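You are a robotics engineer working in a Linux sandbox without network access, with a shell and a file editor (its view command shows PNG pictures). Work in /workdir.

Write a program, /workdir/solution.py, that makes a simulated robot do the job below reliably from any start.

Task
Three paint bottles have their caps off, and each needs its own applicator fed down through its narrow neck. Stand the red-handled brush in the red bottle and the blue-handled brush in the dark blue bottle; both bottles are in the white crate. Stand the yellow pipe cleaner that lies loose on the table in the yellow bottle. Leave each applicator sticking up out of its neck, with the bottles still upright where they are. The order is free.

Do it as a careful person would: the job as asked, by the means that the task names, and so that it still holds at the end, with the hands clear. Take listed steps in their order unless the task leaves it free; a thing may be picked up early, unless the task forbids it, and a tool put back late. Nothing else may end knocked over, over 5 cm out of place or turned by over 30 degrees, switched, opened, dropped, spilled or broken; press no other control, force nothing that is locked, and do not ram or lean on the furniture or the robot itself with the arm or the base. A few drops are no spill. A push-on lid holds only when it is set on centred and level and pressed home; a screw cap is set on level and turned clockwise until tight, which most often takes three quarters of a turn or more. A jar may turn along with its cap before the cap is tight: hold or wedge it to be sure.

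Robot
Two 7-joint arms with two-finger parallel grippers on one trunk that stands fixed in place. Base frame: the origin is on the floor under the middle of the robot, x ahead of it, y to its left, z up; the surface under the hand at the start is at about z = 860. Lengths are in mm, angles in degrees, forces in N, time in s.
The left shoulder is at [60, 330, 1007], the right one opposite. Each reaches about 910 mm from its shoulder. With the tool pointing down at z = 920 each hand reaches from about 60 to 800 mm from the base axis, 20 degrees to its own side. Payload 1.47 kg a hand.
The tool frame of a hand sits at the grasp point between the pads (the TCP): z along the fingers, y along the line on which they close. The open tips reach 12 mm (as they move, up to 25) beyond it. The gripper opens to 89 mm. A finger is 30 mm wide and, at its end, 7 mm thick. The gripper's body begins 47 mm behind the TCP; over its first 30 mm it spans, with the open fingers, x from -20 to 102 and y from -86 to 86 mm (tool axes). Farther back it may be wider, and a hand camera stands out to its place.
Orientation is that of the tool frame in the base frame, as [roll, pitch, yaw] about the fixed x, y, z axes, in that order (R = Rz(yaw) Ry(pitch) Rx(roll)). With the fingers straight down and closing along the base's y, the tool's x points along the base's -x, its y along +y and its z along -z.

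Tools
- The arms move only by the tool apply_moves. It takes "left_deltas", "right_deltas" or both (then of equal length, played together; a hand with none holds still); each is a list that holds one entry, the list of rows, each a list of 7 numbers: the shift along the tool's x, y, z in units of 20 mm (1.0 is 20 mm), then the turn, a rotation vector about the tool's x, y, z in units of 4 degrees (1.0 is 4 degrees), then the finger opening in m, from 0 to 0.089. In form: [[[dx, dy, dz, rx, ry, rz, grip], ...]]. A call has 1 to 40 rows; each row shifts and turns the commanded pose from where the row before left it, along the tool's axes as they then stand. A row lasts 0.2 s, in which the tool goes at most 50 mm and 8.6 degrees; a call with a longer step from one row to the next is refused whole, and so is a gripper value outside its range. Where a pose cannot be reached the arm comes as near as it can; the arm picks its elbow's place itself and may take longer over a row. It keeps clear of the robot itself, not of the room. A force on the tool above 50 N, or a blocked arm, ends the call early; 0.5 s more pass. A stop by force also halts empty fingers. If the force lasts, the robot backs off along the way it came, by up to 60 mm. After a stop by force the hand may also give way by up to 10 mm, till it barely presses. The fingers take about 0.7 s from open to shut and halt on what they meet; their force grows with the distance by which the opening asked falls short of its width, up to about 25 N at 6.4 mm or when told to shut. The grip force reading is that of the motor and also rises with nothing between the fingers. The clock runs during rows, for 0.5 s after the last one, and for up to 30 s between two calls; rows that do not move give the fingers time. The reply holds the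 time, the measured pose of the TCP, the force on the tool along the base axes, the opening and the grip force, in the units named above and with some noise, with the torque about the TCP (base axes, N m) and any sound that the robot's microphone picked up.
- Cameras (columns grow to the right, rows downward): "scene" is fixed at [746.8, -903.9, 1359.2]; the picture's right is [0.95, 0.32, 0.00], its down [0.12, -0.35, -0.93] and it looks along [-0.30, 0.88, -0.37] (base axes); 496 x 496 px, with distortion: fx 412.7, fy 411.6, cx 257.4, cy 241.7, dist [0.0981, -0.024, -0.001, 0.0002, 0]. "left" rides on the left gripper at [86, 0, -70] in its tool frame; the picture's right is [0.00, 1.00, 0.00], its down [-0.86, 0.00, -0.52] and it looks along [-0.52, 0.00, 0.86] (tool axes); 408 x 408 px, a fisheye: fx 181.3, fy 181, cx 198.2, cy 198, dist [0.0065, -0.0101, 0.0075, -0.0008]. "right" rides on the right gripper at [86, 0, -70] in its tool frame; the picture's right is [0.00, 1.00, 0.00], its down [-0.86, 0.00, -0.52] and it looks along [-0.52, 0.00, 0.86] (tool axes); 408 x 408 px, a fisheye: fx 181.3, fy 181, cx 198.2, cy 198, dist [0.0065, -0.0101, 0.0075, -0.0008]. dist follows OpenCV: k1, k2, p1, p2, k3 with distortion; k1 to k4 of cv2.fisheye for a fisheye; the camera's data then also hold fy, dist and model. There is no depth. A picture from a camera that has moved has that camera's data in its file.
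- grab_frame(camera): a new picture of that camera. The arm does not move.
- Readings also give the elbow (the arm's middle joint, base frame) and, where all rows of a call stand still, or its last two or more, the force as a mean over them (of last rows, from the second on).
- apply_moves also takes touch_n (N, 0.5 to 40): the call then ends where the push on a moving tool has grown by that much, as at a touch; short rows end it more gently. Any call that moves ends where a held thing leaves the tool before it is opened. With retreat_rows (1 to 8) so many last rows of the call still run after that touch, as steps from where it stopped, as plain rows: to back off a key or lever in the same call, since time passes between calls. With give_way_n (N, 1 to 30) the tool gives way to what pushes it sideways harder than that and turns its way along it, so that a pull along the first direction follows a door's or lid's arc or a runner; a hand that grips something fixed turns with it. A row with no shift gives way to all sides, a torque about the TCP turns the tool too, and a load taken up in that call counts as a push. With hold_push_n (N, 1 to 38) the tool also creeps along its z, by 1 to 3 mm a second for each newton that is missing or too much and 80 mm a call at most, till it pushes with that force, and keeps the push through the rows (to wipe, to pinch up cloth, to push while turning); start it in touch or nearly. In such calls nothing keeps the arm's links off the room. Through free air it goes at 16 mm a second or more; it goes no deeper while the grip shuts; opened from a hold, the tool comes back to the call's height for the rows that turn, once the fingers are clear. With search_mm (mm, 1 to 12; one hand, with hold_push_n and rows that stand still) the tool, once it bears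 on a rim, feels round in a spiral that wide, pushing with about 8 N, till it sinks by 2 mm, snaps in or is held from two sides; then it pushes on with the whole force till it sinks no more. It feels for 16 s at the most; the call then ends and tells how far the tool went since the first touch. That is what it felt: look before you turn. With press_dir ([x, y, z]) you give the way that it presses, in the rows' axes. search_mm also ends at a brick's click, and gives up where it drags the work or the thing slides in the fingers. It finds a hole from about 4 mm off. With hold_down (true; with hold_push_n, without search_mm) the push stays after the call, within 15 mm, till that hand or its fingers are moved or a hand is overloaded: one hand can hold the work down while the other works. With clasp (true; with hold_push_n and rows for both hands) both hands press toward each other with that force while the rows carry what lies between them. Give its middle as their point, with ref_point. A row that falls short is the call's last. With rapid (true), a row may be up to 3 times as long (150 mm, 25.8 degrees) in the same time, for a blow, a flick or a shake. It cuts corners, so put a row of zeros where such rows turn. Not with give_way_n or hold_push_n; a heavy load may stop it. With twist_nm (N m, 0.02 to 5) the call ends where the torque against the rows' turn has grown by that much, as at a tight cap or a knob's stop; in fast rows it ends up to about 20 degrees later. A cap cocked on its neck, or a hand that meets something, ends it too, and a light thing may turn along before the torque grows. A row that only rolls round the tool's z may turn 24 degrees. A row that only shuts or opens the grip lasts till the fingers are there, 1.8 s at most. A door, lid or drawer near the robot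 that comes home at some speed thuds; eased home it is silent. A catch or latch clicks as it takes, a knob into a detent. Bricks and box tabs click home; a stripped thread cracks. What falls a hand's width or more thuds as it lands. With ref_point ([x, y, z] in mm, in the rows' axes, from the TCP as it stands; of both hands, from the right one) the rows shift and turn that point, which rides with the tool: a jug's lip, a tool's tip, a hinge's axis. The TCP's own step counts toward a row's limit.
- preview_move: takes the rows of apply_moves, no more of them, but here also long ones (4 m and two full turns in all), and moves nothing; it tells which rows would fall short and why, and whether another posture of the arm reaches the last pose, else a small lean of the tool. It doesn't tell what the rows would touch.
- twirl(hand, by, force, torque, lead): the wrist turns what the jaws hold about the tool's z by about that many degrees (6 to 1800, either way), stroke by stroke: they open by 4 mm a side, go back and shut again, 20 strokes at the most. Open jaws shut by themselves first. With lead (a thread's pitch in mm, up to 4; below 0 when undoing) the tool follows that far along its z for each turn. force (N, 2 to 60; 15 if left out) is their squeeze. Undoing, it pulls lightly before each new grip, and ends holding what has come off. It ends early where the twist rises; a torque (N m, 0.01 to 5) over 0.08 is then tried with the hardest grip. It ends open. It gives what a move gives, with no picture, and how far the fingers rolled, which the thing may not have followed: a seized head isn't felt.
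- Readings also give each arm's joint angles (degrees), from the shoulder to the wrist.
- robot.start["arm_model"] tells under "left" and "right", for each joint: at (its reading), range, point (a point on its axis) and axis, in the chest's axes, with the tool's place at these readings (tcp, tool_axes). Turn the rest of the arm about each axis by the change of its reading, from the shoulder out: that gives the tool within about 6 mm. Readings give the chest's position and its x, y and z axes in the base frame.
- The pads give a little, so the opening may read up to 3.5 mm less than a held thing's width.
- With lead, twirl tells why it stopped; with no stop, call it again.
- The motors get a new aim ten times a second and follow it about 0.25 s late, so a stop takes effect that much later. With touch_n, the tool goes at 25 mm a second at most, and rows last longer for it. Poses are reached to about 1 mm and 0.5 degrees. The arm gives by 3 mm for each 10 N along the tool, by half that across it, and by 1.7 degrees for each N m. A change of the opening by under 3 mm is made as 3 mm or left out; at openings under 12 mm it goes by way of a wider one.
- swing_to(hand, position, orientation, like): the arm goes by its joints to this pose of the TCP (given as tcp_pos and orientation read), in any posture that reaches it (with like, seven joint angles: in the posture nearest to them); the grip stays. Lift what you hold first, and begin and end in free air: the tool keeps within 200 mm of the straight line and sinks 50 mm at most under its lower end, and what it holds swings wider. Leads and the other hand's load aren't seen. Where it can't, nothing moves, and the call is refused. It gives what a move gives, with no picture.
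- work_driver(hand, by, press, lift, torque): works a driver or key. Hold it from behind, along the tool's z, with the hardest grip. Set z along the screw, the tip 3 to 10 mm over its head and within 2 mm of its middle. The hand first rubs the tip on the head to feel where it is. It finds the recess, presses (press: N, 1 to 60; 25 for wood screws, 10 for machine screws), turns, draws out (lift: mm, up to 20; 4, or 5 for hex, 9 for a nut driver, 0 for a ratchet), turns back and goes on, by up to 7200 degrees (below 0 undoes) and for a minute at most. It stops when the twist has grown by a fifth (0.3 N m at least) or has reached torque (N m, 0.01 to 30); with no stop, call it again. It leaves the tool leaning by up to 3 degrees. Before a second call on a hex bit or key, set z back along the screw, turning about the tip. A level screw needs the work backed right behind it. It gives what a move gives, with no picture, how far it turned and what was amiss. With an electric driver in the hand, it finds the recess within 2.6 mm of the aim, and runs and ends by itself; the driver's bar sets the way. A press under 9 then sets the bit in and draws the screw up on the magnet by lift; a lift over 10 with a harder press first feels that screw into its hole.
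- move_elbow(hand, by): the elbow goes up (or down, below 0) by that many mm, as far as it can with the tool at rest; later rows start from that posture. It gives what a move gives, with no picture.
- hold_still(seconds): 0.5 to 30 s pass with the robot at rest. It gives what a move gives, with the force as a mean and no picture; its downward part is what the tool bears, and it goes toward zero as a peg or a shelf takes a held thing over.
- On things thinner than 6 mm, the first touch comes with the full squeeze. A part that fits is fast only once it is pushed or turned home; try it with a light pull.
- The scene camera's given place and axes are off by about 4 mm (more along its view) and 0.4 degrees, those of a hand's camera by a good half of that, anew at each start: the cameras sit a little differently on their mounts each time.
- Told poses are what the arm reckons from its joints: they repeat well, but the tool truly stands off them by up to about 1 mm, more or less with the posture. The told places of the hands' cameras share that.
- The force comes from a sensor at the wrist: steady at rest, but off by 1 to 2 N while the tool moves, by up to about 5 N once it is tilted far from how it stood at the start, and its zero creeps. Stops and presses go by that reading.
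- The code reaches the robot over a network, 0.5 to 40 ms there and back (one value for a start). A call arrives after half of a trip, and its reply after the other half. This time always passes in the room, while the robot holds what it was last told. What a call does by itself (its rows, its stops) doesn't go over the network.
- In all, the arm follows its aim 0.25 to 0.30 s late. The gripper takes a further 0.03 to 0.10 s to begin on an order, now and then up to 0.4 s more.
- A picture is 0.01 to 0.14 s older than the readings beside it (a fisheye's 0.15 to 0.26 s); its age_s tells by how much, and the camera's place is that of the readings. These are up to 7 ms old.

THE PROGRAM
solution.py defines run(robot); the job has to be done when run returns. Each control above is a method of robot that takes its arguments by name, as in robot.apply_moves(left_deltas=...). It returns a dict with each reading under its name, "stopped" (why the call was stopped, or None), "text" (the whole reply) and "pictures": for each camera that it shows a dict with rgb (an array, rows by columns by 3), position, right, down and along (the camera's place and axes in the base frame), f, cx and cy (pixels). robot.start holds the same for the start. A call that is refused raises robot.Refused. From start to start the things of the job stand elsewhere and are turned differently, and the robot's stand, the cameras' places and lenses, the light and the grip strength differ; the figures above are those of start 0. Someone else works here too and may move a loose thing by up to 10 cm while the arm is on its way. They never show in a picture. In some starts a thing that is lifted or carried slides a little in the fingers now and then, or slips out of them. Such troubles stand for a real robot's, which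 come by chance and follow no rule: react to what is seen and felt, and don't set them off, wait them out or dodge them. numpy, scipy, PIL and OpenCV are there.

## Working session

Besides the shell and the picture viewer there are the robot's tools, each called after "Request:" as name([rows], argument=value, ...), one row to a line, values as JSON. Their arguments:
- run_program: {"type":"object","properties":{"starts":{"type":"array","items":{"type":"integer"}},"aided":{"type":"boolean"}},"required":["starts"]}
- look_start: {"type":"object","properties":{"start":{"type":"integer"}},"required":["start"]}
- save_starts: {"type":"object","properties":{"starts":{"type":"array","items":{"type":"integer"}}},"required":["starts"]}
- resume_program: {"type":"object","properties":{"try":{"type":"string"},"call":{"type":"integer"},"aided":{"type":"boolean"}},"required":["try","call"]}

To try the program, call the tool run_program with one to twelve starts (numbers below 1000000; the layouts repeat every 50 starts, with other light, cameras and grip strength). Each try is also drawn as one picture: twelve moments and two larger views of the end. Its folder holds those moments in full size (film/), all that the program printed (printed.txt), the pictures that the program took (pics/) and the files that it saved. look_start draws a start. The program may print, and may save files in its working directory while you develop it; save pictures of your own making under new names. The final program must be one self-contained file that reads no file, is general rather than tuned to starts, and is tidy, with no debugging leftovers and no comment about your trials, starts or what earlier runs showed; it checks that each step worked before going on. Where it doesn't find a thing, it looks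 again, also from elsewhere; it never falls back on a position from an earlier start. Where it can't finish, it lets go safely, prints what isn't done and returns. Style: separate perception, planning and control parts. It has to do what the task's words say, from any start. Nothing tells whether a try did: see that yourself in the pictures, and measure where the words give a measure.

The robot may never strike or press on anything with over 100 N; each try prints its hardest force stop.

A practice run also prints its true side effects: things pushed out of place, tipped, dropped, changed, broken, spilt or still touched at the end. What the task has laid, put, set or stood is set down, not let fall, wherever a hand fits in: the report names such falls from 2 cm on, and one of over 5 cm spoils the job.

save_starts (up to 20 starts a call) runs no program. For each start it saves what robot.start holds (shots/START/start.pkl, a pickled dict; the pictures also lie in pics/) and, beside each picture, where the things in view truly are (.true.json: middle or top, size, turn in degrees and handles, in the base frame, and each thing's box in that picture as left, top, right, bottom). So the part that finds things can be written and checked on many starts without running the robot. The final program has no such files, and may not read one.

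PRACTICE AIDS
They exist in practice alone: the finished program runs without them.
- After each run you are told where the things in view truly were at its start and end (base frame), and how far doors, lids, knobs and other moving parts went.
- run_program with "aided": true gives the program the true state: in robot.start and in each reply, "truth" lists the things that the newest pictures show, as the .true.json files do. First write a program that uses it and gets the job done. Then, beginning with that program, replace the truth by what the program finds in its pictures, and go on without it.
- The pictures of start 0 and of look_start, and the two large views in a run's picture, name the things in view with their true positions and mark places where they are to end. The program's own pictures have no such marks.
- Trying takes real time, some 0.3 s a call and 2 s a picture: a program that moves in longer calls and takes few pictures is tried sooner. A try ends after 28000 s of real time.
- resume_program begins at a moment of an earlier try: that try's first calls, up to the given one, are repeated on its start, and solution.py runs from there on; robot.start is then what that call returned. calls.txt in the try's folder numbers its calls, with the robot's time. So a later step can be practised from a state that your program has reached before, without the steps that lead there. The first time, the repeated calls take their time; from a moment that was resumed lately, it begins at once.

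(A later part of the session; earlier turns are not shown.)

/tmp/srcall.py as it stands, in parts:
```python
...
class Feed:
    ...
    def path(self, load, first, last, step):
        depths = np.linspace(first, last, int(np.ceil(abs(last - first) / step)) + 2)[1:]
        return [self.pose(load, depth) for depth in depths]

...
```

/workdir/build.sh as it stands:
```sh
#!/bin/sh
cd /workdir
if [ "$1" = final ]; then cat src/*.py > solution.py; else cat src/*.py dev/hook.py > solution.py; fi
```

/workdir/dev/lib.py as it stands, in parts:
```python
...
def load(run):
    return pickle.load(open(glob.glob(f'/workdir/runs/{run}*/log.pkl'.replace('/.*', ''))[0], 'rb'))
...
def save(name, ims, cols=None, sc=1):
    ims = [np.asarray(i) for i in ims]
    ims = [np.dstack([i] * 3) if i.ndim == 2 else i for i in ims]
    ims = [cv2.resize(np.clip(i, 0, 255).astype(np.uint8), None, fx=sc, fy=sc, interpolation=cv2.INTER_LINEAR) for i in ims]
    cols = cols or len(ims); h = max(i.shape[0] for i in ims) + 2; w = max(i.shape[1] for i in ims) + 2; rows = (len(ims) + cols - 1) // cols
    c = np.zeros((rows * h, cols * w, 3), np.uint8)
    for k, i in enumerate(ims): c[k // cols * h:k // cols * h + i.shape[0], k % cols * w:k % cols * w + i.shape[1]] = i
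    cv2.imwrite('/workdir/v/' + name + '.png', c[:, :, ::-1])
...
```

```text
truly, at the end (base frame, mm): art brush middle [798.0, -13.0, 983.0], turned -25.0 degrees; paint red top [799.0, -13.0, 871.0], turned 180.0 degrees; art brush middle [847.0, 25.0, 983.0], turned -10.0 degrees; paint blue top [848.0, 24.0, 871.0], turned 180.0 degrees; pipe cleaner middle [385.0, -204.0, 989.0], turned -27.0 degrees; paint yellow top [379.0, -212.0, 864.0], turned -68.0 degrees; left snap tab of the clear bead box middle [488.0, -413.0, 890.0], turned to -0.0 degrees (shut 0.0, open 60.0); right snap tab of the clear bead box middle [492.0, -553.0, 890.0], turned to -0.0 degrees (shut 0.0, open 60.0); rubber stamp middle [490.0, 580.0, 899.0], turned -102.0 degrees; clear bead box lid middle [545.0, -481.0, 892.0], turned to -0.0 degrees (shut 0.0, open 100.0); paint bottle middle [379.0, -212.0, 933.0], turned -68.0 degrees; wooden plaque middle [510.0, 460.0, 864.0], turned 180.0 degrees; wooden bead middle [539.0, -516.0, 869.0], turned 180.0 degrees; clear bead box middle [544.0, -481.0, 875.0], turned -179.0 degrees; wooden bead middle [548.0, -547.0, 869.0], turned 180.0 degrees; wooden bead middle [570.0, -493.0, 869.0], turned 180.0 degrees
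truly, parts that move: left snap tab of the clear bead box turns from 0 (shut) to 60 (open) degrees: -0 at the start, -0 to -0 on the way, -0 at the end; right snap tab of the clear bead box turns from 0 (shut) to 60 (open) degrees: -0 at the start, -0 to -0 on the way, -0 at the end; craft glue pump slides from 0 (shut) to 13 (open) mm: -0 at the start, -0 to -0 on the way, -0 at the end; clear bead box lid turns from 0 (shut) to 100 (open) degrees: -0 at the start, -0 to -0 on the way, -0 at the end
                                                                                                                                                                                                                                                                                                                                                                                                                                                                                                                                                                                                                                                                                                                                                                                                                                                                                                                                                                                                                                                                                                                                                                                                                                                                                                                                                                                                                                                                                                                                                                                                                                                                                                                                                                                                                                                                                                                                                                    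                                                                                                                                                                                                                                                                                                                                                                                                                                                                                                                                                             
#168 Done: all three applicators stand in their bottles.
cpu 40.8

start 55: the program ran to its end; ended at 276 s after 169 calls; force stops 0; side effects: none; picture: runs/024_start55/film.png
truly, at the start (base frame, mm): art brush middle [422.0, -166.0, 865.0], turned -150.0 degrees; paint red top [850.0, -13.0, 871.0], turned 180.0 degrees; art brush middle [377.0, 83.0, 865.0], turned -57.0 degrees; paint blue top [898.0, 24.0, 871.0], turned -180.0 degrees; pipe cleaner middle [276.0, -272.0, 855.0], turned 90.0 degrees; paint yellow top [539.0, 0.0, 864.0], turned -141.0 degrees; paint bottle middle [539.0, 0.0, 933.0], turned -141.0 degrees; scribbled scrap middle [524.0, 109.0, 860.0], turned -152.0 degrees; mixing pot middle [550.0, 245.0, 890.0], turned 180.0 degrees; paint bowl middle [593.0, -253.0, 918.0], turned -180.0 degrees; paint bowl middle [593.0, -253.0, 910.0], turned -180.0 degrees; paint bowl middle [593.0, -253.0, 903.0], turned -180.0 degrees; paint pot middle [655.0, 212.0, 890.0], turned 180.0 degrees; paint bowl middle [593.0, -253.0, 895.0], turned -180.0 degrees; paint bowl middle [593.0, -253.0, 888.0], turned -180.0 degrees; left snap tab of the clear bead box middle [538.0, -412.0, 890.0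], turned to -0.0 degrees (shut 0.0, open 60.0)
truly, at the end (base frame, mm): art brush middle [847.0, -14.0, 983.0], turned -18.0 degrees; paint red top [850.0, -13.0, 871.0], turned 180.0 degrees; art brush middle [896.0, 23.0, 983.0], turned 7.0 degrees; paint blue top [898.0, 24.0, 871.0], turned -180.0 degrees; pipe cleaner middle [533.0, 8.0, 990.0], turned 53.0 degrees; paint yellow top [539.0, 0.0, 864.0], turned -142.0 degrees; left snap tab of the clear bead box middle [538.0, -412.0, 890.0], turned to -0.0 degrees (shut 0.0, open 60.0); right snap tab of the clear bead box middle [542.0, -552.0, 890.0], turned to -0.0 degrees (shut 0.0, open 60.0); clear bead box lid middle [595.0, -481.0, 892.0], turned to -0.0 degrees (shut 0.0, open 100.0); wooden plaque middle [560.0, 460.0, 864.0], turned -180.0 degrees; wooden bead middle [573.0, -375.0, 869.0], turned 180.0 degrees; wooden bead middle [589.0, -516.0, 869.0], turned 180.0 degrees; clear bead box middle [595.0, -481.0, 875.0], turned -178.0 degrees; wooden bead middle [605.0, -459.0, 869.0], turned 180.0 degrees; wooden bead middle [598.0, -547.0, 869.0], turned 180.0 degrees; wooden bead middle [620.0, -492.0, 869.0], turned 180.0 degrees
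truly, parts that move: left snap tab of the clear bead box turns from 0 (shut) to 60 (open) degrees: -0 at the start, -0 to -0 on the way, -0 at the end; right snap tab of the clear bead box turns from 0 (shut) to 60 (open) degrees: -0 at the start, -0 to -0 on the way, -0 at the end; craft glue pump slides from 0 (shut) to 13 (open) mm: -0 at the start, -0 to -0 on the way, -0 at the end; clear bead box lid turns from 0 (shut) to 100 (open) degrees: -0 at the start, -0 to -0 on the way, -0 at the end
                                                                                                                                                                                                                                                                                                                                                                                                                                                                                                                                                                                                                                                                                                                                                                                                                                                                                                                                                                                                                                                                                                                                                                                                                                                                                                                                                                                                                                                                                                                                                                                                                                                                                                                                                                                                                                                                                                                                                                    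                                                                                                                                                                                                                                                                                                                                                                                                                                                                                                                                                             
#169 Done: all three applicators stand in their bottles.
cpu 33.9
```

```bash
cd /workdir; python3 dev/sing.py 024 | cut -c1-170 | (head -12; echo ...; tail -16); python3 dev/events.py 024; python3 - <<'EOF'
import sys; sys.path.insert(0,'/workdir/dev')
from lib import *
ims=[]
for s in (95,51,69,70,71,79,92,55):
    start,log=load(f'024_start{s}')
    p=[e[2]['pictures']['right']['rgb'] for e in log if e[0]=='grab_frame' and e[1]['camera']=='right'][-2:]
    ims+=[x[60:360,50:350] for x in p]
save('feed24',ims,cols=6,sc=1)
EOF
cat dev/score.py | head -60
```

```text
 18.8 024_start69 #118 l feed/line                    [21 32  1 92  0 -7 -1] [ 20  14   1 111   0  -9  -1] err 1.2 0.1 dF 0.4 
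 19.6 024_start79 #116 l feed/line                    [21 32  0 92 -1 -8  1] [ 21  14   1 111  -1 -10   1] err 0.8 0.1 dF 0.1 
 19.9 024_start95 #116 l feed/line                    [22 32  0 92  0 -9  0] [ 22  15  -1 112   0 -11   0] err 1.2 0.4 dF 0.5 
 23.7 024_start92 #118 l feed/line                    [25 36  0 85 -1 -5  1] [ 25  18   0 106  -1  -8   1] err 1.0 0.1 dF 0.2 
 24.0 024_start70 #132 l feed/line                    [25 36  0 85 -1 -4  1] [ 25  17   0 106  -2  -6   1] err 1.0 0.1 dF 0.4 
 24.5 024_start51 #145 l feed/line                    [25 36  0 84  0 -4  0] [ 25  18   0 106   0  -8   0] err 1.0 0.2 dF 0.2 
 24.7 024_start71 #118 l feed/line                    [25 36  0 84 -1 -3  1] [ 25  18   0 105  -1  -6   1] err 0.8 0.0 dF 0.5 
 26.3 024_start55 #161 l feed/enter/feel              [ 35 -18   0 144   2 -19  -2] [ 36 -10  -1 146   1 -29  -1] err 1.4 0.1 dF 0.6 
 26.7 024_start79 #69 l feed/line                    [18 38  0 80  1 -3 -1] [ 18  20   0 103   1  -7  -1] err 1.6 0.2 dF 0.8 
 26.9 024_start69 #71 l feed/line                    [18 38  0 80  2 -2 -2] [ 19  20  -1 102   2  -6  -2] err 0.6 0.5 dF 0.8 
 27.0 024_start55 #160 l feed/enter/line              [ 36 -21   0 142   6 -14  -6] [ 35 -18   0 144   2 -19  -2] err 0.9 0.0 dF 0.6 
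 27.5 024_start95 #69 l feed/line                    [18 39  0 80  2 -2 -2] [ 18  20   0 102   2  -5  -2] err 2.3 0.1 dF 0.3 
...
 42.2 024_start55 #112 l feed/aim/line                [24 41 -1 47  2 26 -1] [24 40 -1 48  2 26 -1] err 0.3 0.1 dF 0.5 
 42.3 024_start55 #70 l feed/line                    [20 57  0 49  0 10  0] [20 32  0 84  0  0  0] err 1.0 0.1 dF 0.4 
356 [23.9 26.3 30.8 41.9 47.2 68.3 95.1]
left feed/aim/line 24 [30.  42.7 53.6 55.5]
left feed/aim/measure_load/line 24 [30.2 40.9 46.5 51.5]
left feed/enter/feel 24 [26.3 35.7 44.3 46.8]
left feed/enter/line 24 [27.  40.9 50.5 51.9]
left feed/line 24 [18.8 19.6 24.7 30.3]
left feed/lower/feel 25 [29.1 35.6 42.  43.1]
left feed/lower/line 16 [38.  38.1 42.5 44.6]
left get_clear/line 1 [32.3 32.3 32.3 32.3]
left hand_over/line 48 [57.6 62.8 67.9 69.6]
right hand_over/line 24 [45.3 88.7 92.1 92.4]
right hand_over/offer/measure_load/line 24 [53.9 95.  95.5 95.7]
right pick_up/pinch/feel 49 [76.1 86.4 93.  97.4]
right pick_up/pinch/line 49 [75.8 86.5 90.7 97.6]
024_start51
  #36-37 stand/pick_up/pinch/feel/follow art brush1 MOVED [372.  10. 865.] -> [371. -55. 865.] yaw 71.0 R[375.4, 17.0, 914.5]
024_start55
024_start69
024_start70
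024_start71
024_start79
024_start92
024_start95
"""score.py [-r] names runs...: compares perception results with the truth; -r recomputes them with src."""
import sys; sys.path.insert(0, '/workdir/dev')
from lib import *
import srcall as S
redo = '-r' in sys.argv; args = [a for a in sys.argv[1:] if a[0] != '-']
names = args[0].split(','); runs = [os.path.basename(d) for a in args[1:] for d in sorted(glob.glob(f'/workdir/runs/{a}*'))] if (os := __import__('os')) else None
only = [a[2:] for a in sys.argv if a.startswith('-k')]
scores = []
def spy(f):
    def g(*a, **k):
        r = f(*a, **k); scores.append(r.score if isinstance(r, Match) else r[1]); return r
    return g
S.search_stick = spy(S.search_stick)
_ns = S.neck_scores
def ns(*a):
    r = _ns(*a); scores.append(r[0].max()); return r
S.neck_scores = ns
fmt = lambda e: 'no truth' if e is None else 'along %5.1f across %4.1f yaw %5.0f tilt %4.1f' % e
for run in runs:
    R = Run(run + '/../' + run) if False else Run(run + '/.')
    for name, n, a, r, who in seen_of(run + '/.'):
        if name not in names and names != ['all']: continue
        a = thaw(R, a); r = thaw(R, r); scores.clear()
        what = a[0] if isinstance(a[0], str) else a[0].name if isinstance(a[0], Kind) else a[0].kind.name if isinstance(a[0], Stick) else ''
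        if only and only[0] not in what: continue
        if redo: r = getattr(S, name)(*a)
        if isinstance(r, Match): scores.append(r.score); r = r.stick
        out = str(r)
        if name in ('find_lying', 'confirm_lying') and r: out = fmt(stick_error(R, n, r))
        elif name in ('find_held', 'right_way_round', 'fit_hook') and r: out = fmt(stick_error(R, n, r.moved(a[1][-1][1]))) + ' | guess ' + fmt(stick_error(R, n, a[0].moved(a[1][-1][1])))
        elif name in ('find_neck', 'confirm_neck') and r is not None: t = neck_truth(R, n, a[0]); out = str(r - t) if t is not None else f'at {r}'
        elif name == 'find_necks': out = ' '.join(f'{c} {p - t if (t := neck_truth(R, n, c)) is not None else p}' for c, p in r.items())
        elif name == 'find_clutter': out = str(len(r))
        print(f'{run[:3]}/{run[9:]:2} #{n:<3} {name[:13]:13} {what[:4]:4} {who[-2 if who[-1] in ("measure_load", "search_table") else -1][:7]:7} {out}', ' '.join('%.2f' % s for s in scores))
```

View /workdir/v/feed24.png

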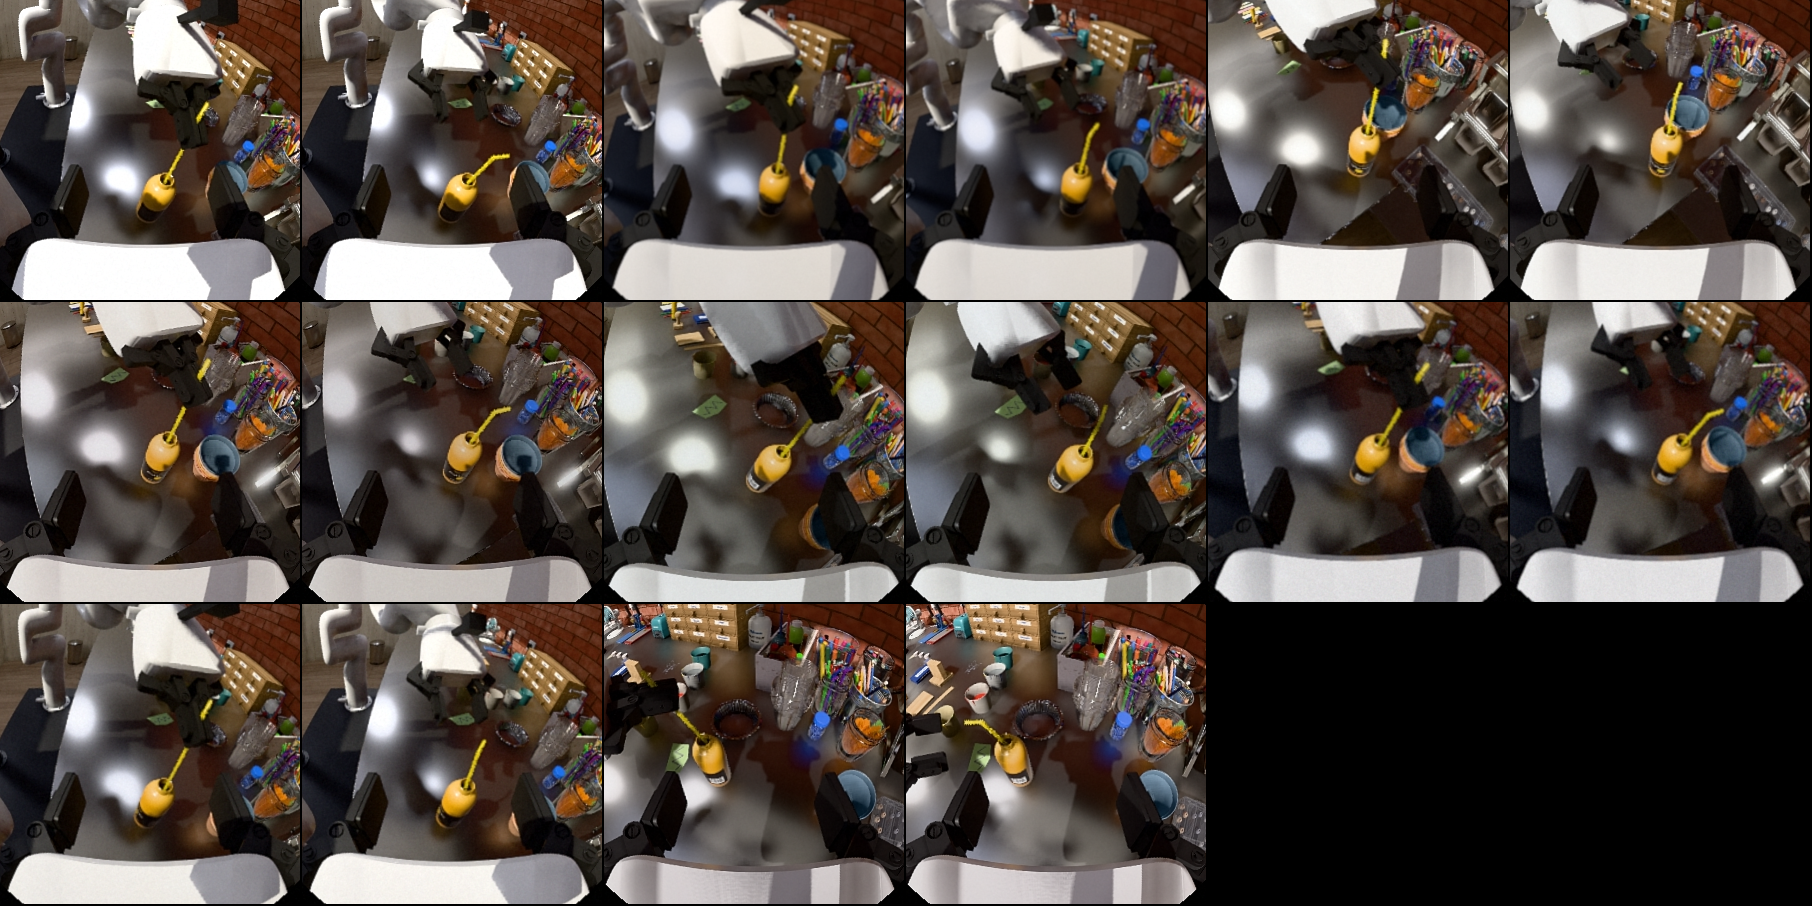

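```bash
cd /workdir; python3 dev/score.py find_held 024 -kpipe | grep -i "aim\|enter" | cut -c1-90 | head -24; ./build.sh final; cp solution.py /tmp/solution_final2.py; diff /tmp/solution_final1.py solution.py; wc -l solution.py; awk 'length>120' solution.py; grep -n "pickle\|open(\"\|open('\|truth" solution.py; python3 -m pyflakes solution.py 2>&1 | head
```

```text
024/51 #184 find_held     pipe aim     along  -3.2 across  0.9 yaw    -2 tilt  0.2 | guess
024/51 #188 find_held     pipe enter   along  16.6 across  0.8 yaw    -2 tilt  0.9 | guess
024/55 #158 find_held     pipe aim     along  -1.4 across  2.0 yaw   -14 tilt -0.9 | guess
024/55 #162 find_held     pipe enter   along  19.3 across  1.8 yaw   -14 tilt -0.2 | guess
024/69 #158 find_held     pipe aim     along  -7.1 across  0.6 yaw    13 tilt  1.4 | guess
024/69 #162 find_held     pipe enter   along   9.1 across  3.7 yaw    13 tilt  2.2 | guess
024/70 #171 find_held     pipe aim     along  -0.6 across  1.7 yaw   -17 tilt  0.6 | guess
024/70 #175 find_held     pipe enter   along  19.0 across  2.8 yaw   -17 tilt  0.2 | guess
024/71 #156 find_held     pipe aim     along  -9.4 across  1.5 yaw    -9 tilt  0.3 | guess
024/71 #160 find_held     pipe enter   along  10.0 across  0.6 yaw    -9 tilt  1.9 | guess
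024/79 #156 find_held     pipe aim     along  -3.5 across  1.8 yaw    -6 tilt  0.8 | guess
024/79 #160 find_held     pipe enter   along  17.0 across  0.0 yaw    -6 tilt -0.4 | guess
024/92 #158 find_held     pipe aim     along  -9.0 across  1.0 yaw    10 tilt  1.5 | guess
024/92 #162 find_held     pipe enter   along  -8.0 across  2.2 yaw    10 tilt -0.8 | guess
024/95 #156 find_held     pipe aim     along  -2.2 across  0.4 yaw    -7 tilt  0.3 | guess
024/95 #160 find_held     pipe enter   along  11.4 across  0.3 yaw    -7 tilt  0.2 | guess
605a606,608
> WITHDRAWAL = 90.0  # of the fingers from an applicator that they have let go
> LEAST_DEXTERITY = 12.0  # with less, joints line up and the hand may lurch sideways
> FEEDING_DEXTERITY = 22.0  # the least while an applicator goes down a neck
680a684,691
>     def jacobian(self, tools, points, axes):
>         """How the tool shifts and turns with each joint, given what `forward` returns."""
>         return np.concatenate([np.cross(axes, tools[:, None, :3, 3] - points), self.LEVER * axes], axis=2)
> 
>     def dexterity(self, joints):
>         """How far the tool goes for a radian of the joints in its hardest direction; zero at a singularity."""
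>         return np.linalg.svd(self.jacobian(*self.forward(joints)), compute_uv=False)[:, -1]
> 
691c702
<             moves = np.concatenate([np.cross(axes, tools[:, None, :3, 3] - points), self.LEVER * axes], axis=2)
---
>             moves = self.jacobian(tools, points, axes)
735,736c746,747
<     def track(self, joints, poses):
<         """The joint angles along a path of poses, or None where the arm cannot follow it."""
---
>     def track(self, joints, poses, dexterity=LEAST_DEXTERITY):
>         """The joint angles along a path of poses, or None where the arm cannot follow it steadily."""
740c751
<             if miss > 1 or self.slack(joints) < 2:
---
>             if miss > 1 or self.slack(joints) < 2 or self.dexterity(joints) < dexterity:
992a1004,1007
>     def way_in_and_out(self, load, step):
>         poses = self.way_in(load, step)
>         return poses + between(poses[-1], backed_off(poses[-1], WITHDRAWAL), step)
> 
1006,1007c1021,1022
<     poses = [feed.waiting_pose(load)] + feed.way_in(load, 60)
<     postures = feeder.chain.track(feeder.joints, poses + [backed_off(poses[-1], 90)])
---
>     poses = [feed.waiting_pose(load)] + feed.way_in_and_out(load, 60)
>     postures = feeder.chain.track(feeder.joints, poses)
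1016c1031
<     for swerve, lean in product((0, 15, -15, 35, -35, 60, -60), (0, 6, 12, 18)):
---
>     for swerve, lean in product((0, 22, -22, 35, -35, 60, -60), (0, 6, 12, 18)):
1018c1033,1034
<         candidates.append((0.4 * abs(swerve) + 0.7 * lean, feed.waiting_pose(load), feed.way_in(load, 25), feed))
---
>         penalty = 0.4 * abs(swerve) + 0.7 * lean + 6 * max(lean - 12, 0)
>         candidates.append((penalty, feed.waiting_pose(load), feed.way_in_and_out(load, 25), feed))
1020c1036,1037
<             if any(plan_watch(watcher, replace(feeder, joints=plan.joints), plan.label)))
---
>             if feeder.chain.track(plan.joints, plan.label.way_in(load, 15), FEEDING_DEXTERITY) is not None
>             and any(plan_watch(watcher, replace(feeder, joints=plan.joints), plan.label)))
1413c1430
<         giver.line(backed_off(giver.pose, 90))
---
>         giver.line(backed_off(giver.pose, WITHDRAWAL))
1473c1490
<         feeder.line(backed_off(feeder.pose, 90), 15)
---
>         feeder.line(backed_off(feeder.pose, WITHDRAWAL), 15)
1546 solution.py
python3.13: No module named pyflakes
```

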